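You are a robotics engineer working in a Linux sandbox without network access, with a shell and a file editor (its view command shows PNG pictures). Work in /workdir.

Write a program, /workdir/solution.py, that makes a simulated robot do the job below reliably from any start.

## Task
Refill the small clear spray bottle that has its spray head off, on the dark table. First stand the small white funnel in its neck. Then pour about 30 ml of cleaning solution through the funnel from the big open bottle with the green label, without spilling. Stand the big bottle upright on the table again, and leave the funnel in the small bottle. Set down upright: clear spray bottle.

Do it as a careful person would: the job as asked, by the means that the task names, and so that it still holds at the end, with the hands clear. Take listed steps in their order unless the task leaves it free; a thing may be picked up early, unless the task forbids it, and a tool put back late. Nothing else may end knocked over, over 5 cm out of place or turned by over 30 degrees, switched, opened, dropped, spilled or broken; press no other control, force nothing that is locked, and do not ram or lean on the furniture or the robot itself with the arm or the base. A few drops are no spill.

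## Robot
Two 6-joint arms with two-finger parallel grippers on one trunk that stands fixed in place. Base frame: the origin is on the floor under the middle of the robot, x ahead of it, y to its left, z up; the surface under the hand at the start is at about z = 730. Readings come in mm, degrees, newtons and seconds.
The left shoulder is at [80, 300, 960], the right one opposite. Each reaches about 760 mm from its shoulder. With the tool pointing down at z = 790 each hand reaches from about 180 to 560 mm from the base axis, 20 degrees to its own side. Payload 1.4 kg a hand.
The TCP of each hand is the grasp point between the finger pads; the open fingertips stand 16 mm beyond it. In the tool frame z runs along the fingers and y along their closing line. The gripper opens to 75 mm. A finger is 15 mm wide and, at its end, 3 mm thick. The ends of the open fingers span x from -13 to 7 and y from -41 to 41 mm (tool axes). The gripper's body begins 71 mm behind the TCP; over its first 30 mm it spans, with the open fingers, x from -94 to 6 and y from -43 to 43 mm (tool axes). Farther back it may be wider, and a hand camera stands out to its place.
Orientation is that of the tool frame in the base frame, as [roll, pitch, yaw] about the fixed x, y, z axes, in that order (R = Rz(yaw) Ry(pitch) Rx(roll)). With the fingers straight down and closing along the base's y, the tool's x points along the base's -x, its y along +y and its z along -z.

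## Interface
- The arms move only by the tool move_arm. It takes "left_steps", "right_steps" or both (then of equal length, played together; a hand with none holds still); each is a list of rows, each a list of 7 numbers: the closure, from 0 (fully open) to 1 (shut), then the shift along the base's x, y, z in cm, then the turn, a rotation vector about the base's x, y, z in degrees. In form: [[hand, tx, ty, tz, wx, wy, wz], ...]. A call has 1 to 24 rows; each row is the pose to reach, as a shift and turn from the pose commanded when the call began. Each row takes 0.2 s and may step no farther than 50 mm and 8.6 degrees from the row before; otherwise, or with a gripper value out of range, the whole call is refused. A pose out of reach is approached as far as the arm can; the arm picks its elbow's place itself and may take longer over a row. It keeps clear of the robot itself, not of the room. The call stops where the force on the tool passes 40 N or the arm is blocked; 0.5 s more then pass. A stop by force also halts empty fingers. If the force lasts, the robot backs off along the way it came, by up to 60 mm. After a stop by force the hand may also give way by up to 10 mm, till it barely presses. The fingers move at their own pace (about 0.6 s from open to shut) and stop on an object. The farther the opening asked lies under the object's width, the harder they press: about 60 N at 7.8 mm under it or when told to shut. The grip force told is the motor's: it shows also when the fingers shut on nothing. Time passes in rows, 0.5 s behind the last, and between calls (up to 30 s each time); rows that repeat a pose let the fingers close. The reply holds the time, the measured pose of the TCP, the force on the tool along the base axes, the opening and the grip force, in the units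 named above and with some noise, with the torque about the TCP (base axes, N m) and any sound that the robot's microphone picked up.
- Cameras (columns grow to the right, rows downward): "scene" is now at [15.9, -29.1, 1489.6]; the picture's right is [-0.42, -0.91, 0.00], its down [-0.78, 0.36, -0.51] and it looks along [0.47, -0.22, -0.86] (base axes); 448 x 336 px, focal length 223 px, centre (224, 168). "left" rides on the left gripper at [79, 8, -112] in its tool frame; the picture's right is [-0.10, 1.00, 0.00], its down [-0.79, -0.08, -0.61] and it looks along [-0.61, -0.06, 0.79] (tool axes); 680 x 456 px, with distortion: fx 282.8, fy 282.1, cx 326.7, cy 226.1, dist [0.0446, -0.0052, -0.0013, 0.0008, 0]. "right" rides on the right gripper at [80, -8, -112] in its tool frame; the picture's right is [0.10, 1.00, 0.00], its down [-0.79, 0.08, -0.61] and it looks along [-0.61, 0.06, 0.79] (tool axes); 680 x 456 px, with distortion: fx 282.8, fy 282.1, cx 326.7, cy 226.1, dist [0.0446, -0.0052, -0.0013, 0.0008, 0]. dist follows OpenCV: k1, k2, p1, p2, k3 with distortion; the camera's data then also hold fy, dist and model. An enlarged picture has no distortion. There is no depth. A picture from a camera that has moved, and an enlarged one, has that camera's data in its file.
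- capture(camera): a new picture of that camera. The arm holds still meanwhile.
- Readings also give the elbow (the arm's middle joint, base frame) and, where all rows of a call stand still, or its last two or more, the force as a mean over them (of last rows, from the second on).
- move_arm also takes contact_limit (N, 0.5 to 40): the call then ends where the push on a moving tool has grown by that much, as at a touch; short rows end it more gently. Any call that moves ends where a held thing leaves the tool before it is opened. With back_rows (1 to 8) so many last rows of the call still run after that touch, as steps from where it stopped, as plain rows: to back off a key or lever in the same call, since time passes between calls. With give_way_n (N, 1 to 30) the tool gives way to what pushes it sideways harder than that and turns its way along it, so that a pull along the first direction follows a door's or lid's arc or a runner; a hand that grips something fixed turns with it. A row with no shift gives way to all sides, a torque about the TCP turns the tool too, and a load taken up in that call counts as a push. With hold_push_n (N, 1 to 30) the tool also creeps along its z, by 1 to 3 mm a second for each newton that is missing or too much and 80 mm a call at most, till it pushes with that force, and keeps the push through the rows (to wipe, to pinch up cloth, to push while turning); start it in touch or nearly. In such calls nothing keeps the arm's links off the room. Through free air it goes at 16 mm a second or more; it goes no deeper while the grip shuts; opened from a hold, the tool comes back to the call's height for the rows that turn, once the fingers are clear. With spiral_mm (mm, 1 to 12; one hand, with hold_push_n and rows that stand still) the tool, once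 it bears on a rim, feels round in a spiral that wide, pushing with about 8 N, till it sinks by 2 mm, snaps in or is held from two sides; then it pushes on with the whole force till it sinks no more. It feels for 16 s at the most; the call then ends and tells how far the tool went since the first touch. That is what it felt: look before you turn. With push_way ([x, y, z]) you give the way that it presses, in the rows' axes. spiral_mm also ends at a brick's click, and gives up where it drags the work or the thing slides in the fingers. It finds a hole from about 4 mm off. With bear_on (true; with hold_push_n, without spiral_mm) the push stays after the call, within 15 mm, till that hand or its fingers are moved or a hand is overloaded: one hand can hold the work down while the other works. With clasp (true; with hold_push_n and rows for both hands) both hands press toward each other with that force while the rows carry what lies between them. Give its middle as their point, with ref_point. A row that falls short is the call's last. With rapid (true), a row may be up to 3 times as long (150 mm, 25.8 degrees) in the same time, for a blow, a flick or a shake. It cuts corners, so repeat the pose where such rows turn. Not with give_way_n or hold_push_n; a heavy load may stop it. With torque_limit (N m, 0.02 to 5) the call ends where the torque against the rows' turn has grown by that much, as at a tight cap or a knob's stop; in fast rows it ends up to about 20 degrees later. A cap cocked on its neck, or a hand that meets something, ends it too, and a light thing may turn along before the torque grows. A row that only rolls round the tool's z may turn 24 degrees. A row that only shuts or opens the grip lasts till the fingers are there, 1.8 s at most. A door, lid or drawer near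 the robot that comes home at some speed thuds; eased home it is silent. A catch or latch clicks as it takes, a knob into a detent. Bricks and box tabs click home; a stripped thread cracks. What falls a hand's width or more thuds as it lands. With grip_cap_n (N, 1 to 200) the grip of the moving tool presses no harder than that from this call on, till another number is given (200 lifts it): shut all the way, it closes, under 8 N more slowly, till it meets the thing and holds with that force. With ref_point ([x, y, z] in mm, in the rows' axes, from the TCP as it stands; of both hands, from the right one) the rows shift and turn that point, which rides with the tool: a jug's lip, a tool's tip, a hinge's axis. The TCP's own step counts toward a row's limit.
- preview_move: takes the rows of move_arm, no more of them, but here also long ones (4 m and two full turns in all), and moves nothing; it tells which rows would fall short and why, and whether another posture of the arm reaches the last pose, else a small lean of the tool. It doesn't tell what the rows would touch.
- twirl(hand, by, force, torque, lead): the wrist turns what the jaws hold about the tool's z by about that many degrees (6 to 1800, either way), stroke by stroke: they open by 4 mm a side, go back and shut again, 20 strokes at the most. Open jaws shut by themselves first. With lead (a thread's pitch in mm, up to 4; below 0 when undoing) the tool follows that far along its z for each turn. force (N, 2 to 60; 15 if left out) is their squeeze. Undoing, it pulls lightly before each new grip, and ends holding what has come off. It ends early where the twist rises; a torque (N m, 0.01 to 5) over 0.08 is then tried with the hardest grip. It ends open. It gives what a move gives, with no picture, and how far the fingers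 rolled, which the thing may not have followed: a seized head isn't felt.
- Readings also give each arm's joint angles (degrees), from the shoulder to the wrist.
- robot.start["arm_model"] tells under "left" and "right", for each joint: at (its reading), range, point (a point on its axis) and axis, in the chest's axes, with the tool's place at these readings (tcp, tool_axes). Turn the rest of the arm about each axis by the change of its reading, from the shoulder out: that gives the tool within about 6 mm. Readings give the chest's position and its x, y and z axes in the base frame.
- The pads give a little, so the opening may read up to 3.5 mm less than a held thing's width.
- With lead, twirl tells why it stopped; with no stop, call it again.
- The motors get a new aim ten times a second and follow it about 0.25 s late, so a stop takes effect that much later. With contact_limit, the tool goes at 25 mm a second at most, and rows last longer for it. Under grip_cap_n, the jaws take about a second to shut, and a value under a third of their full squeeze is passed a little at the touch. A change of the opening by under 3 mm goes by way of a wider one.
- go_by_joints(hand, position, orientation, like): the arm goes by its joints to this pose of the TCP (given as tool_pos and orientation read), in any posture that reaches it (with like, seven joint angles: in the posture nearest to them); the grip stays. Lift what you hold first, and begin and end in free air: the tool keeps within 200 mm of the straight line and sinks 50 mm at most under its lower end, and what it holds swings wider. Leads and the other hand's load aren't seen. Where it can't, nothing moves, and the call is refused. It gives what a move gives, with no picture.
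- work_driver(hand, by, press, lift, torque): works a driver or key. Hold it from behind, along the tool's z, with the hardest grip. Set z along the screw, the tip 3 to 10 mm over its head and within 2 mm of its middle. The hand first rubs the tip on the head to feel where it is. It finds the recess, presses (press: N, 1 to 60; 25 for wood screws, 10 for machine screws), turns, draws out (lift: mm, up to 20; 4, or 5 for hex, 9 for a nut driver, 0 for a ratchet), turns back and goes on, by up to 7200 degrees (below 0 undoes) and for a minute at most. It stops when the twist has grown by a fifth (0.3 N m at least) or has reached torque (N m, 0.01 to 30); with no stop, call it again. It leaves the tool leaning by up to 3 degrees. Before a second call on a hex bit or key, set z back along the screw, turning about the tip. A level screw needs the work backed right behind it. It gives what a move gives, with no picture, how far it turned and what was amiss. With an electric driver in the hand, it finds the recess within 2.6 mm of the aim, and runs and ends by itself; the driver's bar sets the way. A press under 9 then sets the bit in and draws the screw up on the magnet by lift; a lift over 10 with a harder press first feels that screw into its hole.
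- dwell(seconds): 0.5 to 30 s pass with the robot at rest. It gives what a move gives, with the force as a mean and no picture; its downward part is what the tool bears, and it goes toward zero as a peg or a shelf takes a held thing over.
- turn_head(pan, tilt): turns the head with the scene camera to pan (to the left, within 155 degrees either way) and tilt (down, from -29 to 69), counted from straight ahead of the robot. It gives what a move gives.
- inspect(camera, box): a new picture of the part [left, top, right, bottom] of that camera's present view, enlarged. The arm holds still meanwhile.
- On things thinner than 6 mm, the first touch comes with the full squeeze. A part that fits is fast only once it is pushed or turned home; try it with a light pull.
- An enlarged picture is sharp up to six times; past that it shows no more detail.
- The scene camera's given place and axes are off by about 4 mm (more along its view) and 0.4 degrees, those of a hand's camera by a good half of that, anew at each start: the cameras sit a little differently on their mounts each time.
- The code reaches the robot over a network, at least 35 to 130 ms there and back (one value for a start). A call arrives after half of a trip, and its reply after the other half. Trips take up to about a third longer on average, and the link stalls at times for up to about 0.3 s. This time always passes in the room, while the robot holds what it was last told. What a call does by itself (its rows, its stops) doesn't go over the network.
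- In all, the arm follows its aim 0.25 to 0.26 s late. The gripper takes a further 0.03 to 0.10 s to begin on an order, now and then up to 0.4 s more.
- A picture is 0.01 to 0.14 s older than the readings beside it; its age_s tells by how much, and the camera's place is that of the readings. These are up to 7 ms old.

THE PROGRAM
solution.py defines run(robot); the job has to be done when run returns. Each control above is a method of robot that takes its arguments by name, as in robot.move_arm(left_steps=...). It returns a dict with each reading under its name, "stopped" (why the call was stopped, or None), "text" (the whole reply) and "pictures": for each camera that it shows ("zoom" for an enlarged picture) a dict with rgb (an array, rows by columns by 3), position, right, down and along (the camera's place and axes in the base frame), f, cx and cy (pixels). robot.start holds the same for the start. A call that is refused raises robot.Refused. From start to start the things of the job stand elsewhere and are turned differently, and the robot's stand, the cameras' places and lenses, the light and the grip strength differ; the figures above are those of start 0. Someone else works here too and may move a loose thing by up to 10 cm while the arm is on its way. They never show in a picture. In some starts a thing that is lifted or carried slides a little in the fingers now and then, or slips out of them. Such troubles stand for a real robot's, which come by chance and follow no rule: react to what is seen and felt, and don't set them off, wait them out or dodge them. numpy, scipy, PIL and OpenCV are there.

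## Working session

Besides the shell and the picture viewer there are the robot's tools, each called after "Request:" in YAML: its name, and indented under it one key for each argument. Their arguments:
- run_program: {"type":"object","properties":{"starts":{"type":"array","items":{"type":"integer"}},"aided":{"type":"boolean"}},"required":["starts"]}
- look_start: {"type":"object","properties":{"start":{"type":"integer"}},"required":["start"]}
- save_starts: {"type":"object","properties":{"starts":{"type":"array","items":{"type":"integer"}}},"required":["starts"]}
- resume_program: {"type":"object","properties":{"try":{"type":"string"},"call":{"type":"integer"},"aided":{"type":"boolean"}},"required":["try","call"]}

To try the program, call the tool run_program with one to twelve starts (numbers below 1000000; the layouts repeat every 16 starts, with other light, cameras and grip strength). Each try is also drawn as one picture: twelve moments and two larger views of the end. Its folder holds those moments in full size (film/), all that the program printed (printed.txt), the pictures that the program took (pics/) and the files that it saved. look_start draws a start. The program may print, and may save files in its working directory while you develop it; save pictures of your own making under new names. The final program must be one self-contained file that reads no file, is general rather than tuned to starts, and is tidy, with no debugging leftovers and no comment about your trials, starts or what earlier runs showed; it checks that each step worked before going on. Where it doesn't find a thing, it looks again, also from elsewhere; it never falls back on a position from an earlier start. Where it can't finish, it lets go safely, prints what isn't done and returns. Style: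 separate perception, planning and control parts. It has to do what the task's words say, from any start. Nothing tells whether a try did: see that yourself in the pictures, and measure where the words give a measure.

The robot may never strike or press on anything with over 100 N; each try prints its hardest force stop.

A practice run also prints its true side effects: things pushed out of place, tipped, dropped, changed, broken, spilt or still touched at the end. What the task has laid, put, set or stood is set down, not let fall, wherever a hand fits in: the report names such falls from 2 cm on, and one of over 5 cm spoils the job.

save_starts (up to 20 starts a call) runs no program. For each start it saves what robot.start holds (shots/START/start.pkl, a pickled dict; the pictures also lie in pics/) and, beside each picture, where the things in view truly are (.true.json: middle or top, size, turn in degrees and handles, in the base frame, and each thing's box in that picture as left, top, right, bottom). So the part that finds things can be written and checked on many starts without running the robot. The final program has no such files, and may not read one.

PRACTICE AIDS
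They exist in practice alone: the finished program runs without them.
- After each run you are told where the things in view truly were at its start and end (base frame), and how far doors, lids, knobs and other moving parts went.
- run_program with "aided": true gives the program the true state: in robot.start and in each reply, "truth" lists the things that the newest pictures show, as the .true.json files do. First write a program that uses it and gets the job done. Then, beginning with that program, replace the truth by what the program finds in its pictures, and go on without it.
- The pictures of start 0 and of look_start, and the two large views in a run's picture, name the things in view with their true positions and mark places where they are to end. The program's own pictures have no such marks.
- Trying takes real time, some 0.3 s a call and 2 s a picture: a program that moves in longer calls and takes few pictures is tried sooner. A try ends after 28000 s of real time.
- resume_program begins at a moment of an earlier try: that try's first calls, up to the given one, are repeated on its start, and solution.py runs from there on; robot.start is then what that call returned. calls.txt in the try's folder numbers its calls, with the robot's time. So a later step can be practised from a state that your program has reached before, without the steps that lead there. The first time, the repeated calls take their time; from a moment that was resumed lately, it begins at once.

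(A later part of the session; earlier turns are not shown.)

Request:
run_program:
  starts: [173,178,179,180,183,184,185,186,187,188,190,191]
  aided: true

```text
start 173: the program ran to its end; ended at 215 s after 189 calls; force stops 0; side effects: none; picture: runs/044_start173/film.png
truly, at the start (base frame, mm): small white funnel middle [364.0, -25.0, 760.0], turned 17.0 degrees; white-topped spray bottle middle [496.0, -96.0, 777.0], turned -83.0 degrees; solution bottle middle [704.0, -269.0, 808.0], turned 170.0 degrees; dark table top [650.0, 292.0, 730.0], turned 180.0 degrees; pink spray button middle [462.0, -181.0, 837.0], slid to -0.0 (shut 0.0, open 5.0); pink spray head middle [462.0, -181.0, 805.0], turned -140.0 degrees; white spray button middle [360.0, -258.0, 740.0], slid to -0.0 (shut 0.0, open 5.0); purple spray button middle [519.0, -173.0, 837.0], slid to -0.0 (shut 0.0, open 5.0); white spray head middle [391.0, -250.0, 740.0], turned 104.0 degrees; purple spray head middle [519.0, -173.0, 805.0], turned -30.0 degrees; pink-topped spray bottle middle [462.0, -181.0, 776.0], turned -140.0 degrees; dip tube of the pink head middle [465.0, -179.0, 756.0], turned to -0.1 degrees (shut -32.0, open 32.0); dip tube of the white head middle [440.0, -234.0, 741.0], turned to -0.1 degrees (shut -32.0, open 32.0); purple-topped spray bottle middle [519.0, -173.0, 776.0], turned -30.0 degrees; dip tube of the purple head middle [515.0, -175.0, 756.0], turned to -0.1 degrees (shut -32.0, open 32.0)
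truly, at the end (base frame, mm): small white funnel middle [496.0, -96.0, 828.0], turned -83.0 degrees; white-topped spray bottle middle [496.0, -96.0, 777.0], turned -83.0 degrees; solution bottle middle [701.0, -270.0, 808.0], turned 171.0 degrees; dark table top [650.0, 292.0, 730.0], turned 180.0 degrees; pink spray button middle [462.0, -181.0, 837.0], slid to -0.0 (shut 0.0, open 5.0); pink spray head middle [462.0, -181.0, 805.0], turned -140.0 degrees; white spray button middle [360.0, -258.0, 740.0], slid to -0.0 (shut 0.0, open 5.0); white spray head middle [391.0, -250.0, 740.0], turned 104.0 degrees; purple spray button middle [519.0, -173.0, 837.0], slid to -0.0 (shut 0.0, open 5.0); dip tube of the white head middle [440.0, -234.0, 741.0], turned to -0.1 degrees (shut -32.0, open 32.0); pink-topped spray bottle middle [462.0, -181.0, 776.0], turned -140.0 degrees; purple spray head middle [519.0, -173.0, 805.0], turned -30.0 degrees; dip tube of the pink head middle [465.0, -179.0, 756.0], turned to -0.1 degrees (shut -32.0, open 32.0)
truly, parts that move: pink spray button slides from 0 (shut) to 5 (open) mm: -0 at the start, -0 to -0 on the way, -0 at the end; white spray button slides from 0 (shut) to 5 (open) mm: -0 at the start, -0 to -0 on the way, -0 at the end; purple spray button slides from 0 (shut) to 5 (open) mm: -0 at the start, -0 to -0 on the way, -0 at the end; dip tube of the pink head turns from -32 (shut) to 32 (open) degrees: -0.1 at the start, -0.1 to -0.1 on the way, -0.1 at the end; dip tube of the white head turns from -32 (shut) to 32 (open) degrees: -0.1 at the start, -0.1 to -0.1 on the way, -0.1 at the end; dip tube of the purple head turns from -32 (shut) to 32 (open) degrees: -0.1 at the start, -0.1 to -0.1 on the way, -0.1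 at the end; flip lid of the solution bottle turns from 0 (shut) to 150 (open) degrees: -0 at the start, -0 to -0 on the way, -0 at the end
Trouble: the funnel isn't where it was.
Done: the funnel stands in the spray bottle, which holds about 29 ml.
real 953 cpu 40

start 178: the program ran to its end; ended at 322 s after 261 calls; force stops 0; side effects: spilled 5 ml or g; something was spilt; picture: runs/044_start178/film.png
truly, at the start (base frame, mm): small white funnel middle [274.0, 26.0, 760.0], turned -159.0 degrees; white-topped spray bottle middle [422.0, -76.0, 777.0], turned -60.0 degrees; solution bottle middle [780.0, -278.0, 808.0], turned -113.0 degrees; dark table top [600.0, 242.0, 730.0], turned -180.0 degrees; white spray button middle [428.0, -219.0, 740.0], slid to -0.0 (shut 0.0, open 5.0); pink spray button middle [533.0, -151.0, 837.0], slid to -0.0 (shut 0.0, open 5.0); white spray head middle [457.0, -207.0, 740.0], turned 111.0 degrees; pink spray head middle [533.0, -151.0, 805.0], turned -140.0 degrees; blue spray button middle [470.0, 600.0, 837.0], slid to -0.0 (shut 0.0, open 5.0); blue spray head middle [470.0, 600.0, 805.0], turned 0.0 degrees; pink-topped spray bottle middle [533.0, -151.0, 776.0], turned -140.0 degrees; dip tube of the white head middle [504.0, -188.0, 736.0], turned to 0.4 degrees (shut -32.0, open 32.0); purple spray button middle [589.0, -142.0, 837.0], slid to -0.0 (shut 0.0, open 5.0); dip tube of the pink head middle [536.0, -149.0, 756.0], turned to -0.1 degrees (shut -32.0, open 32.0); purple spray head middle [589.0, -142.0, 805.0], turned -30.0 degrees; blue-topped spray bottle middle [470.0, 600.0, 776.0], turned 0.0 degrees
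truly, at the end (base frame, mm): small white funnel middle [422.0, -76.0, 828.0], turned -30.0 degrees; white-topped spray bottle middle [422.0, -76.0, 777.0], turned -60.0 degrees; solution bottle middle [751.0, -277.0, 808.0], turned -117.0 degrees; dark table top [600.0, 242.0, 730.0], turned -180.0 degrees; white spray button middle [428.0, -219.0, 740.0], slid to -0.0 (shut 0.0, open 5.0); white spray head middle [457.0, -207.0, 740.0], turned 111.0 degrees; pink spray button middle [533.0, -151.0, 837.0], slid to -0.0 (shut 0.0, open 5.0); pink spray head middle [533.0, -151.0, 805.0], turned -140.0 degrees
truly, parts that move: white spray button slides from 0 (shut) to 5 (open) mm: -0 at the start, -0 to -0 on the way, -0 at the end; pink spray button slides from 0 (shut) to 5 (open) mm: -0 at the start, -0 to -0 on the way, -0 at the end; blue spray button slides from 0 (shut) to 5 (open) mm: -0 at the start, -0 to -0 on the way, -0 at the end; dip tube of the white head turns from -32 (shut) to 32 (open) degrees: 0.4 at the start, 0.4 to 0.4 on the way, 0.4 at the end; purple spray button slides from 0 (shut) to 5 (open) mm: -0 at the start, -0 to -0 on the way, -0 at the end; dip tube of the pink head turns from -32 (shut) to 32 (open) degrees: -0.1 at the start, -0.1 to -0.1 on the way, -0.1 at the end; dip tube of the purple head turns from -32 (shut) to 32 (open) degrees: -0.1 at the start, -0.1 to -0.1 on the way, -0.1 at the end; flip lid of the solution bottle turns from 0 (shut) to 150 (open) degrees: -0 at the start, -0 to -0 on the way, -0 at the end
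Trouble: the funnel isn't where it was.
Trouble: the fingers can't be brought round the solution bottle.
Done: the funnel stands in the spray bottle, which holds about 31 ml.
real 1087 cpu 55

start 179: the program ran to its end; ended at 181 s after 192 calls; force stops 0; side effects: none; picture: runs/044_start179/film.png
truly, at the start (base frame, mm): small white funnel middle [362.0, 208.0, 760.0], turned 26.0 degrees; white-topped spray bottle middle [451.0, 3.0, 777.0], turned 51.0 degrees; solution bottle middle [476.0, 317.0, 808.0], turned 151.0 degrees; dark table top [253.0, 595.0, 730.0], turned -135.0 degrees; pink spray button middle [450.0, 124.0, 837.0], slid to -0.0 (shut 0.0, open 5.0); pink spray head middle [450.0, 124.0, 805.0], turned -95.0 degrees; purple spray button middle [485.0, 170.0, 837.0], slid to -0.0 (shut 0.0, open 5.0); purple spray head middle [485.0, 170.0, 805.0], turned 15.0 degrees; white spray button middle [366.0, 41.0, 740.0], slid to -0.0 (shut 0.0, open 5.0); pink-topped spray bottle middle [450.0, 124.0, 776.0], turned -95.0 degrees; dip tube of the white head middle [399.0, 117.0, 737.0], turned to 0.3 degrees (shut -32.0, open 32.0); white spray head middle [378.0, 70.0, 740.0], turned -22.0 degrees; dip tube of the pink head middle [451.0, 127.0, 756.0], turned to -0.1 degrees (shut -32.0, open 32.0); purple-topped spray bottle middle [485.0, 170.0, 776.0], turned 15.0 degrees; dip tube of the purple head middle [483.0, 166.0, 756.0], turned to -0.1 degrees (shut -32.0, open 32.0)
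truly, at the end (base frame, mm): small white funnel middle [451.0, 3.0, 828.0], turned 11.0 degrees; white-topped spray bottle middle [451.0, 3.0, 777.0], turned 51.0 degrees; solution bottle middle [479.0, 319.0, 808.0], turned 152.0 degrees; dark table top [253.0, 595.0, 730.0], turned -135.0 degrees; pink spray button middle [450.0, 124.0, 837.0], slid to -0.0 (shut 0.0, open 5.0); purple spray button middle [485.0, 170.0, 837.0], slid to -0.0 (shut 0.0, open 5.0); pink spray head middle [450.0, 124.0, 805.0], turned -95.0 degrees; purple spray head middle [485.0, 170.0, 805.0], turned 15.0 degrees; pink-topped spray bottle middle [450.0, 124.0, 776.0], turned -95.0 degrees; dip tube of the white head middle [399.0, 117.0, 737.0], turned to 0.3 degrees (shut -32.0, open 32.0); purple-topped spray bottle middle [485.0, 170.0, 776.0], turned 15.0 degrees; dip tube of the pink head middle [451.0, 127.0, 756.0], turned to -0.1 degrees (shut -32.0, open 32.0); dip tube of the purple head middle [483.0, 166.0, 756.0], turned to -0.1 degrees (shut -32.0, open 32.0); white spray head middle [378.0, 70.0, 740.0], turned -22.0 degrees
truly, parts that move: pink spray button slides from 0 (shut) to 5 (open) mm: -0 at the start, -0 to -0 on the way, -0 at the end; purple spray button slides from 0 (shut) to 5 (open) mm: -0 at the start, -0 to -0 on the way, -0 at the end; white spray button slides from 0 (shut) to 5 (open) mm: -0 at the start, -0 to -0 on the way, -0 at the end; dip tube of the white head turns from -32 (shut) to 32 (open) degrees: 0.3 at the start, 0.3 to 0.3 on the way, 0.3 at the end; dip tube of the pink head turns from -32 (shut) to 32 (open) degrees: -0.1 at the start, -0.1 to -0.1 on the way, -0.1 at the end; dip tube of the purple head turns from -32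 (shut) to 32 (open) degrees: -0.1 at the start, -0.1 to -0.1 on the way, -0.1 at the end; flip lid of the solution bottle turns from 0 (shut) to 150 (open) degrees: -0 at the start, -0 to -0 on the way, -0 at the end
Done: the funnel stands in the spray bottle, which holds about 27 ml.
real 869 cpu 27

start 180: the program ran to its end; ended at 198 s after 191 calls; force stops 0; side effects: none; picture: runs/044_start180/film.png
truly, at the start (base frame, mm): small white funnel middle [348.0, -4.0, 760.0], turned 159.0 degrees; white-topped spray bottle middle [494.0, -319.0, 777.0], turned -149.0 degrees; solution bottle middle [787.0, -275.0, 808.0], turned -52.0 degrees; dark table top [600.0, 192.0, 730.0], turned 180.0 degrees; pink spray button middle [533.0, -227.0, 837.0], slid to -0.0 (shut 0.0, open 5.0); white spray button middle [420.0, -278.0, 740.0], slid to -0.0 (shut 0.0, open 5.0); pink spray head middle [533.0, -227.0, 805.0], turned -140.0 degrees; white spray head middle [449.0, -268.0, 740.0], turned -70.0 degrees; blue spray button middle [470.0, 550.0, 837.0], slid to -0.0 (shut 0.0, open 5.0); dip tube of the white head middle [499.0, -254.0, 739.0], turned to 0.1 degrees (shut -32.0, open 32.0); purple spray button middle [589.0, -218.0, 837.0], slid to -0.0 (shut 0.0, open 5.0); pink-topped spray bottle middle [533.0, -227.0, 776.0], turned -140.0 degrees; blue spray head middle [470.0, 550.0, 805.0], turned 0.0 degrees; purple spray head middle [589.0, -218.0, 805.0], turned -30.0 degrees; dip tube of the pink head middle [536.0, -225.0, 756.0], turned to -0.1 degrees (shut -32.0, open 32.0); blue-topped spray bottle middle [470.0, 550.0, 776.0], turned 0.0 degrees
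truly, at the end (base frame, mm): small white funnel middle [494.0, -319.0, 828.0], turned 115.0 degrees; white-topped spray bottle middle [494.0, -319.0, 777.0], turned -149.0 degrees; solution bottle middle [763.0, -279.0, 808.0], turned -46.0 degrees; dark table top [600.0, 192.0, 730.0], turned 180.0 degrees; white spray button middle [420.0, -278.0, 740.0], slid to -0.0 (shut 0.0, open 5.0); pink spray button middle [533.0, -227.0, 837.0], slid to -0.0 (shut 0.0, open 5.0); white spray head middle [449.0, -268.0, 740.0], turned -70.0 degrees; pink spray head middle [533.0, -227.0, 805.0], turned -140.0 degrees; blue spray button middle [470.0, 550.0, 837.0], slid to -0.0 (shut 0.0, open 5.0); blue spray head middle [470.0, 550.0, 805.0], turned 0.0 degrees
truly, parts that move: pink spray button slides from 0 (shut) to 5 (open) mm: -0 at the start, -0 to -0 on the way, -0 at the end; white spray button slides from 0 (shut) to 5 (open) mm: -0 at the start, -0 to -0 on the way, -0 at the end; blue spray button slides from 0 (shut) to 5 (open) mm: -0 at the start, -0 to -0 on the way, -0 at the end; dip tube of the white head turns from -32 (shut) to 32 (open) degrees: 0.1 at the start, 0.1 to 0.1 on the way, 0.1 at the end; purple spray button slides from 0 (shut) to 5 (open) mm: -0 at the start, -0 to -0 on the way, -0 at the end; dip tube of the pink head turns from -32 (shut) to 32 (open) degrees: -0.1 at the start, -0.1 to -0.1 on the way, -0.1 at the end; dip tube of the purple head turns from -32 (shut) to 32 (open) degrees: -0.1 at the start, -0.1 to -0.1 on the way, -0.1 at the end; flip lid of the solution bottle turns from 0 (shut) to 150 (open) degrees: -0 at the start, -0 to -0 on the way, -0 at the end
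Done: the funnel stands in the spray bottle, which holds about 31 ml.
real 916 cpu 34

start 183: the program ran to its end; ended at 231 s after 220 calls; force stops 0; side effects: none; picture: runs/044_start183/film.png
truly, at the start (base frame, mm): small white funnel middle [263.0, 68.0, 760.0], turned 57.0 degrees; white-topped spray bottle middle [399.0, -62.0, 777.0], turned 127.0 degrees; solution bottle middle [675.0, -236.0, 808.0], turned -28.0 degrees; dark table top [650.0, 242.0, 730.0], turned 180.0 degrees; pink spray button middle [464.0, -231.0, 837.0], slid to -0.0 (shut 0.0, open 5.0); pink spray head middle [464.0, -231.0, 805.0], turned -140.0 degrees; purple spray button middle [521.0, -223.0, 837.0], slid to -0.0 (shut 0.0, open 5.0); purple spray head middle [521.0, -223.0, 805.0], turned -30.0 degrees; pink-topped spray bottle middle [464.0, -231.0, 776.0], turned -140.0 degrees; white spray button middle [365.0, -319.0, 740.0], slid to -0.0 (shut 0.0, open 5.0); white spray head middle [396.0, -312.0, 740.0], turned -77.0 degrees; dip tube of the pink head middle [467.0, -229.0, 756.0], turned to -0.1 degrees (shut -32.0, open 32.0); purple-topped spray bottle middle [521.0, -223.0, 776.0], turned -30.0 degrees; dip tube of the purple head middle [517.0, -225.0, 756.0], turned to -0.1 degrees (shut -32.0, open 32.0); blue spray button middle [520.0, 600.0, 837.0], slid to -0.0 (shut 0.0, open 5.0); blue spray head middle [520.0, 600.0, 805.0], turned 0.0 degrees
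truly, at the end (base frame, mm): small white funnel middle [399.0, -62.0, 828.0], turned -24.0 degrees; white-topped spray bottle middle [399.0, -62.0, 777.0], turned 127.0 degrees; solution bottle middle [676.0, -238.0, 808.0], turned -27.0 degrees; dark table top [650.0, 242.0, 730.0], turned 180.0 degrees; pink spray button middle [464.0, -231.0, 837.0], slid to -0.0 (shut 0.0, open 5.0); pink spray head middle [464.0, -231.0, 805.0], turned -140.0 degrees; white spray button middle [365.0, -319.0, 740.0], slid to -0.0 (shut 0.0, open 5.0); white spray head middle [396.0, -312.0, 740.0], turned -77.0 degrees; purple spray button middle [521.0, -223.0, 837.0], slid to -0.0 (shut 0.0, open 5.0); pink-topped spray bottle middle [464.0, -231.0, 776.0], turned -140.0 degrees; purple spray head middle [521.0, -223.0, 805.0], turned -30.0 degrees; dip tube of the white head middle [445.0, -300.0, 744.0], turned to -0.3 degrees (shut -32.0, open 32.0); dip tube of the pink head middle [467.0, -229.0, 756.0], turned to -0.1 degrees (shut -32.0, open 32.0); purple-topped spray bottle middle [521.0, -223.0, 776.0], turned -30.0 degrees; dip tube of the purple head middle [517.0, -225.0, 756.0], turned to -0.1 degrees (shut -32.0, open 32.0)
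truly, parts that move: pink spray button slides from 0 (shut) to 5 (open) mm: -0 at the start, -0 to -0 on the way, -0 at the end; purple spray button slides from 0 (shut) to 5 (open) mm: -0 at the start, -0 to -0 on the way, -0 at the end; white spray button slides from 0 (shut) to 5 (open) mm: -0 at the start, -0 to -0 on the way, -0 at the end; dip tube of the pink head turns from -32 (shut) to 32 (open) degrees: -0.1 at the start, -0.1 to -0.1 on the way, -0.1 at the end; dip tube of the purple head turns from -32 (shut) to 32 (open) degrees: -0.1 at the start, -0.1 to -0.1 on the way, -0.1 at the end; blue spray button slides from 0 (shut) to 5 (open) mm: -0 at the start, -0 to -0 on the way, -0 at the end; dip tube of the white head turns from -32 (shut) to 32 (open) degrees: -0.3 at the start, -0.3 to -0.3 on the way, -0.3 at the end; flip lid of the solution bottle turns from 0 (shut) to 150 (open) degrees: -0 at the start, -0 to -0 on the way, -0 at the end
Trouble: the funnel isn't where it was.
Done: the funnel stands in the spray bottle, which holds about 29 ml.
real 976 cpu 48

start 184: the program ran to its end; ended at 200 s after 187 calls; force stops 0; side effects: none; picture: runs/044_start184/film.png
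truly, at the start (base frame, mm): small white funnel middle [262.0, 12.0, 760.0], turned 65.0 degrees; white-topped spray bottle middle [416.0, -78.0, 777.0], turned 13.0 degrees; solution bottle middle [683.0, -223.0, 808.0], turned 38.0 degrees; dark table top [600.0, 292.0, 730.0], turned 180.0 degrees; white spray button middle [427.0, -220.0, 741.0], slid to -0.0 (shut 0.0, open 5.0); pink spray button middle [533.0, -146.0, 837.0], slid to -0.0 (shut 0.0, open 5.0); white spray head middle [458.0, -214.0, 740.0], turned 102.0 degrees; pink spray head middle [533.0, -146.0, 805.0], turned -140.0 degrees; pink-topped spray bottle middle [533.0, -146.0, 776.0], turned -140.0 degrees; dip tube of the white head middle [507.0, -200.0, 736.0], turned to 0.2 degrees (shut -32.0, open 32.0); purple spray button middle [589.0, -137.0, 837.0], slid to -0.0 (shut 0.0, open 5.0); dip tube of the pink head middle [536.0, -144.0, 756.0], turned to -0.1 degrees (shut -32.0, open 32.0); purple spray head middle [589.0, -137.0, 805.0], turned -30.0 degrees; purple-topped spray bottle middle [589.0, -137.0, 776.0], turned -30.0 degrees; dip tube of the purple head middle [585.0, -139.0, 756.0], turned to -0.1 degrees (shut -32.0, open 32.0); blue spray button middle [470.0, 650.0, 837.0], slid to -0.0 (shut 0.0, open 5.0)
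truly, at the end (base frame, mm): small white funnel middle [416.0, -78.0, 828.0], turned 19.0 degrees; white-topped spray bottle middle [416.0, -78.0, 777.0], turned 13.0 degrees; solution bottle middle [684.0, -223.0, 808.0], turned 39.0 degrees; dark table top [600.0, 292.0, 730.0], turned 180.0 degrees; white spray button middle [427.0, -220.0, 741.0], slid to -0.0 (shut 0.0, open 5.0); white spray head middle [458.0, -214.0, 740.0], turned 102.0 degrees; pink spray button middle [533.0, -146.0, 837.0], slid to -0.0 (shut 0.0, open 5.0); pink spray head middle [533.0, -146.0, 805.0], turned -140.0 degrees
truly, parts that move: white spray button slides from 0 (shut) to 5 (open) mm: -0 at the start, -0 to -0 on the way, -0 at the end; pink spray button slides from 0 (shut) to 5 (open) mm: -0 at the start, -0 to -0 on the way, -0 at the end; dip tube of the white head turns from -32 (shut) to 32 (open) degrees: 0.2 at the start, 0.2 to 0.2 on the way, 0.2 at the end; purple spray button slides from 0 (shut) to 5 (open) mm: -0 at the start, -0 to -0 on the way, -0 at the end; dip tube of the pink head turns from -32 (shut) to 32 (open) degrees: -0.1 at the start, -0.1 to -0.1 on the way, -0.1 at the end; dip tube of the purple head turns from -32 (shut) to 32 (open) degrees: -0.1 at the start, -0.1 to -0.1 on the way, -0.1 at the end; blue spray button slides from 0 (shut) to 5 (open) mm: -0 at the start, -0 to -0 on the way, -0 at the end; flip lid of the solution bottle turns from 0 (shut) to 150 (open) degrees: -0 at the start, -0 to -0 on the way, -0 at the end
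Done: the funnel stands in the spray bottle, which holds about 27 ml.
real 893 cpu 31

start 185: the program ran to its end; ended at 529 s after 270 calls; force stops 0; side effects: none; picture: runs/044_start185/film.png
truly, at the start (base frame, mm): small white funnel middle [203.0, -4.0, 760.0], turned 0.0 degrees; white-topped spray bottle middle [481.0, -194.0, 777.0], turned 100.0 degrees; solution bottle middle [693.0, -333.0, 808.0], turned 118.0 degrees; dark table top [600.0, 192.0, 730.0], turned -180.0 degrees; pink spray button middle [449.0, -281.0, 837.0], slid to -0.0 (shut 0.0, open 5.0); pink spray head middle [449.0, -281.0, 805.0], turned -140.0 degrees; purple spray button middle [506.0, -273.0, 837.0], slid to -0.0 (shut 0.0, open 5.0); purple spray head middle [506.0, -273.0, 805.0], turned -30.0 degrees; pink-topped spray bottle middle [449.0, -281.0, 776.0], turned -140.0 degrees; dip tube of the pink head middle [452.0, -279.0, 756.0], turned to -0.1 degrees (shut -32.0, open 32.0); dip tube of the white head middle [390.0, -251.0, 736.0], turned to 0.1 degrees (shut -32.0, open 32.0); purple-topped spray bottle middle [506.0, -273.0, 776.0], turned -30.0 degrees; white spray head middle [344.0, -273.0, 740.0], turned 117.0 degrees; white spray button middle [316.0, -287.0, 740.0], slid to -0.0 (shut 0.0, open 5.0); blue spray head middle [470.0, 550.0, 805.0], turned 0.0 degrees; blue-topped spray bottle middle [470.0, 550.0, 776.0], turned 0.0 degrees
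truly, at the end (base frame, mm): small white funnel middle [201.0, -123.0, 746.0], turned -1.0 degrees; white-topped spray bottle middle [481.0, -194.0, 777.0], turned 100.0 degrees; solution bottle middle [693.0, -333.0, 808.0], turned 118.0 degrees; dark table top [600.0, 192.0, 730.0], turned -180.0 degrees; pink spray button middle [449.0, -281.0, 837.0], slid to -0.0 (shut 0.0, open 5.0); pink spray head middle [449.0, -281.0, 805.0], turned -140.0 degrees; white spray button middle [316.0, -287.0, 740.0], slid to -0.0 (shut 0.0, open 5.0); white spray head middle [344.0, -273.0, 740.0], turned 117.0 degrees; purple spray button middle [506.0, -273.0, 837.0], slid to -0.0 (shut 0.0, open 5.0); dip tube of the white head middle [390.0, -251.0, 736.0], turned to 0.1 degrees (shut -32.0, open 32.0); pink-topped spray bottle middle [449.0, -281.0, 776.0], turned -140.0 degrees; purple spray head middle [506.0, -273.0, 805.0], turned -30.0 degrees; dip tube of the pink head middle [452.0, -279.0, 756.0], turned to -0.1 degrees (shut -32.0, open 32.0); purple-topped spray bottle middle [506.0, -273.0, 776.0], turned -30.0 degrees; blue spray head middle [470.0, 550.0, 805.0], turned 0.0 degrees
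truly, parts that move: pink spray button slides from 0 (shut) to 5 (open) mm: -0 at the start, -0 to -0 on the way, -0 at the end; purple spray button slides from 0 (shut) to 5 (open) mm: -0 at the start, -0 to -0 on the way, -0 at the end; dip tube of the pink head turns from -32 (shut) to 32 (open) degrees: -0.1 at the start, -0.1 to -0.1 on the way, -0.1 at the end; dip tube of the white head turns from -32 (shut) to 32 (open) degrees: 0.1 at the start, 0.1 to 0.1 on the way, 0.1 at the end; white spray button slides from 0 (shut) to 5 (open) mm: -0 at the start, -0 to -0 on the way, -0 at the end; flip lid of the solution bottle turns from 0 (shut) to 150 (open) degrees: -0 at the start, -0 to -0 on the way, -0 at the end; dip tube of the purple head turns from -32 (shut) to 32 (open) degrees: -0.1 at the start, -0.1 to -0.1 on the way, -0.1 at the end
 arm can: row 4 (row 4: the arm would meet the robot's body; short by 6.0 mm and 1.0 degrees)"]
Trouble: the right arm can't go on.
   [106 move_arm] None ["right hand out of reach, approached as far as the arm can: row 4 (row 4: the arm would meet the robot's body; short by 4.0 mm and 0.0 degrees)"]
Trouble: the right arm can't go on.
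   [122 move_arm] None ["right hand out of reach, approached as far as the arm can: row 5 (row 5: the arm would meet the robot's body; short by 13.0 mm and 1.0 degrees)"]
Trouble: the right arm can't go on.
   [138 move_arm] None ["right hand out of reach, approached as far as the arm can: row 4 (row 4: the arm would meet the robot's body; short by 7.0 mm and 1.0 degrees)"]
Trouble: the right arm can't go on.
   [154 move_arm] None ["right hand out of reach, approached as far as the arm can: row 4 (row 4: the arm would meet the robot's body; short by 4.0 mm and 0.0 degrees)"]
Trouble: the right arm can't go on.
   [170 move_arm] None ["right hand out of reach, approached as far as the arm can: row 4 (row 4: the arm would meet the robot's body; short by 5.0 mm and 1.0 degrees)"]
Trouble: the right arm can't go on.
   [186 move_arm] None ["right hand out of reach, approached as far as the arm can: row 4 (row 4: the arm would meet the robot's body; short by 6.0 mm and 1.0 degrees)"]
Trouble: the right arm can't go on.
   [202 move_arm] None ["right hand out of reach, approached as far as the arm can: row 4 (row 4: the arm would meet the robot's body; short by 10.0 mm and 1.0 degrees)"]
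Trouble: the right arm can't go on.
   [218 move_arm] None ["right hand out of reach, approached as far as the arm can: row 4 (row 4: the arm would meet the robot's body; short by 4.0 mm and 0.0 degrees)"]
Trouble: the right arm can't go on.
   [234 move_arm] None ["right hand out of reach, approached as far as the arm can: row 5 (row 5: the arm would meet the robot's body; short by 15.0 mm and 1.0 degrees)"]
Trouble: the right arm can't go on.
   [250 move_arm] None ["right hand out of reach, approached as far as the arm can: row 4 (row 4: the arm would meet the robot's body; short by 6.0 mm and 1.0 degrees)"]
Trouble: the right arm can't go on.
   [266 move_arm] None ["right hand out of reach, approached as far as the arm can: row 4 (row 4: the arm would meet the robot's body; short by 4.0 mm and 0.0 degrees)"]
Trouble: the right arm can't go on.
Not done: the funnel isn't seen in the spray bottle; only 0 ml have been poured.
real 1026 cpu 202

start 186: the program ran to its end; ended at 507 s after 269 calls; force stops 0; side effects: none; picture: runs/044_start186/film.png
truly, at the start (base frame, mm): small white funnel middle [529.0, -3.0, 760.0], turned -111.0 degrees; white-topped spray bottle middle [537.0, -252.0, 777.0], turned -132.0 degrees; solution bottle middle [701.0, -279.0, 808.0], turned -96.0 degrees; dark table top [600.0, 292.0, 730.0], turned -180.0 degrees; white spray button middle [504.0, -234.0, 740.0], slid to -0.0 (shut 0.0, open 5.0); white spray head middle [533.0, -222.0, 740.0], turned -68.0 degrees; pink spray button middle [617.0, -181.0, 837.0], slid to -0.0 (shut 0.0, open 5.0); pink spray head middle [617.0, -181.0, 805.0], turned -140.0 degrees; dip tube of the white head middle [581.0, -205.0, 737.0], turned to 0.3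 degrees (shut -32.0, open 32.0); blue spray button middle [470.0, 650.0, 837.0], slid to -0.0 (shut 0.0, open 5.0); pink-topped spray bottle middle [617.0, -181.0, 776.0], turned -140.0 degrees; blue spray head middle [470.0, 650.0, 805.0], turned 0.0 degrees; dip tube of the pink head middle [620.0, -179.0, 756.0], turned to -0.1 degrees (shut -32.0, open 32.0); purple spray button middle [674.0, -173.0, 837.0], slid to -0.0 (shut 0.0, open 5.0)
truly, at the end (base frame, mm): small white funnel middle [540.0, -25.0, 760.0], turned -167.0 degrees; white-topped spray bottle middle [537.0, -252.0, 777.0], turned -132.0 degrees; solution bottle middle [701.0, -279.0, 808.0], turned -96.0 degrees; dark table top [600.0, 292.0, 730.0], turned -180.0 degrees
truly, parts that move: white spray button slides from 0 (shut) to 5 (open) mm: -0 at the start, -0 to -0 on the way, -0 at the end; pink spray button slides from 0 (shut) to 5 (open) mm: -0 at the start, -0 to -0 on the way, -0 at the end; dip tube of the white head turns from -32 (shut) to 32 (open) degrees: 0.3 at the start, 0.3 to 0.3 on the way, 0.3 at the end; blue spray button slides from 0 (shut) to 5 (open) mm: -0 at the start, -0 to -0 on the way, -0 at the end; dip tube of the pink head turns from -32 (shut) to 32 (open) degrees: -0.1 at the start, -0.1 to -0.1 on the way, -0.1 at the end; purple spray button slides from 0 (shut) to 5 (open) mm: -0 at the start, -0 to -0 on the way, -0 at the end; dip tube of the purple head turns from -32 (shut) to 32 (open) degrees: -0.1 at the start, -0.1 to -0.1 on the way, -0.1 at the end; flip lid of the solution bottle turns from 0 (shut) to 150 (open) degrees: -0 at the start, -0 to -0 on the way, -0 at the end
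Trouble: the funnel isn't where it was.
Trouble: the funnel isn't where it was.
Trouble: the funnel isn't where it was.
Trouble: the funnel isn't where it was.
Trouble: the funnel isn't where it was.
Trouble: the funnel isn't where it was.
Trouble: the funnel isn't where it was.
Trouble: the funnel isn't where it was.
Trouble: the funnel isn't where it was.
Trouble: the funnel isn't where it was.
Trouble: the funnel isn't where it was.
Trouble: the funnel isn't where it was.
Trouble: the funnel isn't where it was.
Trouble: the funnel isn't where it was.
Trouble: the funnel isn't where it was.
Trouble: the funnel isn't where it was.
Trouble: the funnel isn't where it was.
Trouble: the funnel isn't where it was.
Trouble: the funnel isn't where it was.
Trouble: the funnel isn't where it was.
Not done: the funnel isn't seen in the spray bottle; only 0 ml have been poured.
real 1068 cpu 243

start 187: the program ran to its end; ended at 193 s after 183 calls; force stops 0; side effects: none; picture: runs/044_start187/film.png
truly, at the start (base frame, mm): small white funnel middle [588.0, 36.0, 760.0], turned -113.0 degrees; white-topped spray bottle middle [564.0, -82.0, 777.0], turned -1.0 degrees; solution bottle middle [753.0, -231.0, 808.0], turned 94.0 degrees; dark table top [600.0, 242.0, 730.0], turned 180.0 degrees; blue spray button middle [470.0, 600.0, 837.0], slid to -0.0 (shut 0.0, open 5.0); blue spray head middle [470.0, 600.0, 805.0], turned 0.0 degrees; white spray button middle [522.0, -310.0, 740.0], slid to -0.0 (shut 0.0, open 5.0); pink spray button middle [625.0, -231.0, 837.0], slid to -0.0 (shut 0.0, open 5.0); white spray head middle [552.0, -302.0, 740.0], turned 104.0 degrees; pink spray head middle [625.0, -231.0, 805.0], turned -140.0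 degrees; blue-topped spray bottle middle [470.0, 600.0, 776.0], turned 0.0 degrees; pink-topped spray bottle middle [625.0, -231.0, 776.0], turned -140.0 degrees
truly, at the end (base frame, mm): small white funnel middle [564.0, -82.0, 828.0], turned -114.0 degrees; white-topped spray bottle middle [564.0, -82.0, 777.0], turned -1.0 degrees; solution bottle middle [754.0, -229.0, 808.0], turned 96.0 degrees; dark table top [600.0, 242.0, 730.0], turned 180.0 degrees
truly, parts that move: blue spray button slides from 0 (shut) to 5 (open) mm: -0 at the start, -0 to -0 on the way, -0 at the end; white spray button slides from 0 (shut) to 5 (open) mm: -0 at the start, -0 to -0 on the way, -0 at the end; pink spray button slides from 0 (shut) to 5 (open) mm: -0 at the start, -0 to -0 on the way, -0 at the end; flip lid of the solution bottle turns from 0 (shut) to 150 (open) degrees: -0 at the start, -0 to -0 on the way, -0 at the end; purple spray button slides from 0 (shut) to 5 (open) mm: -0 at the start, -0 to -0 on the way, -0 at the end; dip tube of the pink head turns from -32 (shut) to 32 (open) degrees: -0.1 at the start, -0.1 to -0.1 on the way, -0.1 at the end; dip tube of the purple head turns from -32 (shut) to 32 (open) degrees: -0.1 at the start, -0.1 to -0.1 on the way, -0.1 at the end; dip tube of the white head turns from -32 (shut) to 32 (open) degrees: -0.1 at the start, -0.1 to -0.1 on the way, -0.1 at the end
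Done: the funnel stands in the spray bottle, which holds about 31 ml.
real 903 cpu 29

start 188: the program ran to its end; ended at 534 s after 395 calls; force stops 0; side effects: solution bottle tipped; spilled 131 ml or g; solution bottle was dropped, not set down; something was spilt; picture: runs/044_start188/film.png
truly, at the start (base frame, mm): small white funnel middle [358.0, 188.0, 760.0], turned 158.0 degrees; white-topped spray bottle middle [483.0, 66.0, 777.0], turned -79.0 degrees; solution bottle middle [528.0, 299.0, 808.0], turned -23.0 degrees; dark table top [253.0, 595.0, 730.0], turned -135.0 degrees; pink spray button middle [473.0, 146.0, 837.0], slid to -0.0 (shut 0.0, open 5.0); purple spray button middle [508.0, 192.0, 837.0], slid to -0.0 (shut 0.0, open 5.0); pink spray head middle [473.0, 146.0, 805.0], turned -95.0 degrees; purple spray head middle [508.0, 192.0, 805.0], turned 15.0 degrees; white spray button middle [383.0, 48.0, 740.0], slid to -0.0 (shut 0.0, open 5.0); pink-topped spray bottle middle [473.0, 146.0, 776.0], turned -95.0 degrees; dip tube of the white head middle [410.0, 126.0, 736.0], turned to 0.1 degrees (shut -32.0, open 32.0); purple-topped spray bottle middle [508.0, 192.0, 776.0], turned 15.0 degrees; dip tube of the pink head middle [474.0, 150.0, 756.0], turned to -0.1 degrees (shut -32.0, open 32.0); white spray head middle [393.0, 78.0, 740.0], turned 161.0 degrees; dip tube of the purple head middle [506.0, 189.0, 756.0], turned to -0.1 degrees (shut -32.0, open 32.0)
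truly, at the end (base frame, mm): small white funnel middle [483.0, 66.0, 828.0], turned 161.0 degrees; white-topped spray bottle middle [483.0, 66.0, 777.0], turned -79.0 degrees; solution bottle middle [460.0, 239.0, 762.0], turned -13.0 degrees; dark table top [253.0, 595.0, 730.0], turned -135.0 degrees; pink spray button middle [473.0, 146.0, 837.0], slid to -0.0 (shut 0.0, open 5.0); purple spray button middle [508.0, 192.0, 837.0], slid to -0.0 (shut 0.0, open 5.0); pink spray head middle [473.0, 146.0, 805.0], turned -95.0 degrees; purple spray head middle [508.0, 192.0, 805.0], turned 15.0 degrees; pink-topped spray bottle middle [473.0, 146.0, 776.0], turned -95.0 degrees; dip tube of the white head middle [410.0, 126.0, 736.0], turned to 0.1 degrees (shut -32.0, open 32.0); purple-topped spray bottle middle [508.0, 192.0, 776.0], turned 15.0 degrees; dip tube of the pink head middle [474.0, 150.0, 756.0], turned to -0.1 degrees (shut -32.0, open 32.0)
truly, parts that move: pink spray button slides from 0 (shut) to 5 (open) mm: -0 at the start, -0 to -0 on the way, -0 at the end; purple spray button slides from 0 (shut) to 5 (open) mm: -0 at the start, -0 to -0 on the way, -0 at the end; white spray button slides from 0 (shut) to 5 (open) mm: -0 at the start, -0 to -0 on the way, -0 at the end; dip tube of the white head turns from -32 (shut) to 32 (open) degrees: 0.1 at the start, 0.1 to 0.1 on the way, 0.1 at the end; dip tube of the pink head turns from -32 (shut) to 32 (open) degrees: -0.1 at the start, -0.1 to -0.1 on the way, -0.1 at the end; dip tube of the purple head turns from -32 (shut) to 32 (open) degrees: -0.1 at the start, -0.1 to -0.1 on the way, -0.1 at the end; flip lid of the solution bottle turns from 0 (shut) to 150 (open) degrees: -0 at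 the start, -0 to -0 on the way, -0 at the end
   [96 move_arm] stopped in row 7 (left hand): the held thing left the tool; the commanded pose is now the measured one ['stopped in row 7 (left hand): the held thing left the tool; the commanded pose is now the measured one']
Trouble: stopped in row 7 (left hand): the held thing left the tool; the commanded pose is now the measured one.
The solution bottle has slipped out of the fingers.
Trouble: the funnel or a bottle can't be seen.
Trouble: the funnel or a bottle can't be seen.
Trouble: the funnel or a bottle can't be seen.
Trouble: the funnel or a bottle can't be seen.
Trouble: the funnel or a bottle can't be seen.
Not done: only 0 ml have been poured; the solution bottle isn't seen standing free on the table.
real 1506 cpu 171

start 190: the program ran to its end; ended at 293 s after 232 calls; force stops 0; side effects: none; picture: runs/044_start190/film.png
truly, at the start (base frame, mm): small white funnel middle [480.0, -115.0, 760.0], turned 177.0 degrees; white-topped spray bottle middle [515.0, -209.0, 777.0], turned -49.0 degrees; solution bottle middle [737.0, -209.0, 808.0], turned -90.0 degrees; dark table top [600.0, 242.0, 730.0], turned 180.0 degrees; pink spray button middle [534.0, -318.0, 837.0], slid to -0.0 (shut 0.0, open 5.0); white spray button middle [421.0, -333.0, 741.0], slid to -0.0 (shut 0.0, open 5.0); pink spray head middle [534.0, -318.0, 805.0], turned -140.0 degrees; white spray head middle [453.0, -327.0, 740.0], turned 99.0 degrees; purple spray button middle [589.0, -309.0, 837.0], slid to -0.0 (shut 0.0, open 5.0); pink-topped spray bottle middle [534.0, -318.0, 776.0], turned -140.0 degrees; dip tube of the white head middle [502.0, -314.0, 738.0], turned to -0.0 degrees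 (shut -32.0, open 32.0); purple spray head middle [589.0, -309.0, 805.0], turned -30.0 degrees; dip tube of the pink head middle [537.0, -316.0, 756.0], turned to -0.0 degrees (shut -32.0, open 32.0); blue spray button middle [470.0, 600.0, 837.0], slid to -0.0 (shut 0.0, open 5.0); purple-topped spray bottle middle [589.0, -309.0, 776.0], turned -30.0 degrees; blue spray head middle [470.0, 600.0, 805.0], turned 0.0 degrees
truly, at the end (base frame, mm): small white funnel middle [515.0, -209.0, 828.0], turned -1.0 degrees; white-topped spray bottle middle [515.0, -209.0, 777.0], turned -49.0 degrees; solution bottle middle [739.0, -211.0, 808.0], turned -91.0 degrees; dark table top [600.0, 242.0, 730.0], turned 180.0 degrees; pink spray button middle [534.0, -318.0, 837.0], slid to -0.0 (shut 0.0, open 5.0); white spray button middle [421.0, -333.0, 741.0], slid to -0.0 (shut 0.0, open 5.0); pink spray head middle [534.0, -318.0, 805.0], turned -140.0 degrees; white spray head middle [453.0, -327.0, 740.0], turned 99.0 degrees; purple spray button middle [589.0, -309.0, 837.0], slid to -0.0 (shut 0.0, open 5.0)
truly, parts that move: pink spray button slides from 0 (shut) to 5 (open) mm: -0 at the start, -0 to -0 on the way, -0 at the end; white spray button slides from 0 (shut) to 5 (open) mm: -0 at the start, -0 to -0 on the way, -0 at the end; purple spray button slides from 0 (shut) to 5 (open) mm: -0 at the start, -0 to -0 on the way, -0 at the end; dip tube of the white head turns from -32 (shut) to 32 (open) degrees: -0 at the start, -0 to -0 on the way, -0 at the end; dip tube of the pink head turns from -32 (shut) to 32 (open) degrees: -0 at the start, -0 to -0 on the way, -0 at the end; blue spray button slides from 0 (shut) to 5 (open) mm: -0 at the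 start, -0 to -0 on the way, -0 at the end; dip tube of the purple head turns from -32 (shut) to 32 (open) degrees: -0.1 at the start, -0.1 to -0.1 on the way, -0.1 at the end; flip lid of the solution bottle turns from 0 (shut) to 150 (open) degrees: -0 at the start, -0 to -0 on the way, -0 at the end
Trouble: the funnel isn't where it was.
Done: the funnel stands in the spray bottle, which holds about 29 ml.
real 1034 cpu 59

start 191: the program ran to its end; ended at 191 s after 174 calls; force stops 0; side effects: none; picture: runs/044_start191/film.png
truly, at the start (base frame, mm): small white funnel middle [373.0, -209.0, 760.0], turned 146.0 degrees; white-topped spray bottle middle [409.0, -364.0, 777.0], turned 30.0 degrees; solution bottle middle [740.0, -258.0, 808.0], turned 37.0 degrees; dark table top [650.0, 192.0, 730.0], turned 180.0 degrees; white spray head middle [351.0, -362.0, 740.0], turned 132.0 degrees; white spray button middle [375.0, -341.0, 740.0], slid to -0.0 (shut 0.0, open 5.0); dip tube of the white head middle [312.0, -395.0, 737.0], turned to 0.3 degrees (shut -32.0, open 32.0); pink spray button middle [583.0, -333.0, 837.0], slid to -0.0 (shut 0.0, open 5.0); blue spray button middle [520.0, 550.0, 837.0], slid to -0.0 (shut 0.0, open 5.0); pink spray head middle [583.0, -333.0, 805.0], turned -140.0 degrees; blue spray head middle [520.0, 550.0, 805.0], turned 0.0 degrees; pink-topped spray bottle middle [583.0, -333.0, 776.0], turned -140.0 degrees; blue-topped spray bottle middle [520.0, 550.0, 776.0], turned 0.0 degrees; purple spray button middle [639.0, -324.0, 837.0], slid to -0.0 (shut 0.0, open 5.0); dip tube of the pink head middle [586.0, -332.0, 756.0], turned to -0.1 degrees (shut -32.0, open 32.0); purple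 spray head middle [639.0, -324.0, 805.0], turned -30.0 degrees
truly, at the end (base frame, mm): small white funnel middle [409.0, -364.0, 828.0], turned 118.0 degrees; white-topped spray bottle middle [409.0, -364.0, 777.0], turned 30.0 degrees; solution bottle middle [744.0, -258.0, 808.0], turned 38.0 degrees; dark table top [650.0, 192.0, 730.0], turned 180.0 degrees; dip tube of the white head middle [312.0, -395.0, 737.0], turned to 0.3 degrees (shut -32.0, open 32.0); white spray head middle [351.0, -362.0, 740.0], turned 132.0 degrees; white spray button middle [375.0, -341.0, 740.0], slid to -0.0 (shut 0.0, open 5.0); pink spray button middle [583.0, -333.0, 837.0], slid to -0.0 (shut 0.0, open 5.0); pink spray head middle [583.0, -333.0, 805.0], turned -140.0 degrees
truly, parts that move: white spray button slides from 0 (shut) to 5 (open) mm: -0 at the start, -0 to -0 on the way, -0 at the end; dip tube of the white head turns from -32 (shut) to 32 (open) degrees: 0.3 at the start, 0.3 to 0.3 on the way, 0.3 at the end; pink spray button slides from 0 (shut) to 5 (open) mm: -0 at the start, -0 to -0 on the way, -0 at the end; blue spray button slides from 0 (shut) to 5 (open) mm: -0 at the start, -0 to -0 on the way, -0 at the end; purple spray button slides from 0 (shut) to 5 (open) mm: -0 at the start, -0 to -0 on the way, -0 at the end; dip tube of the pink head turns from -32 (shut) to 32 (open) degrees: -0.1 at the start, -0.1 to -0.1 on the way, -0.1 at the end; dip tube of the purple head turns from -32 (shut) to 32 (open) degrees: -0.1 at the start, -0.1 to -0.1 on the way, -0.1 at the end; flip lid of the solution bottle turns from 0 (shut) to 150 (open) degrees: -0 at the start, -0 to -0 on the way, -0 at the end
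Done: the funnel stands in the spray bottle, which holds about 26 ml.
real 863 cpu 32
```

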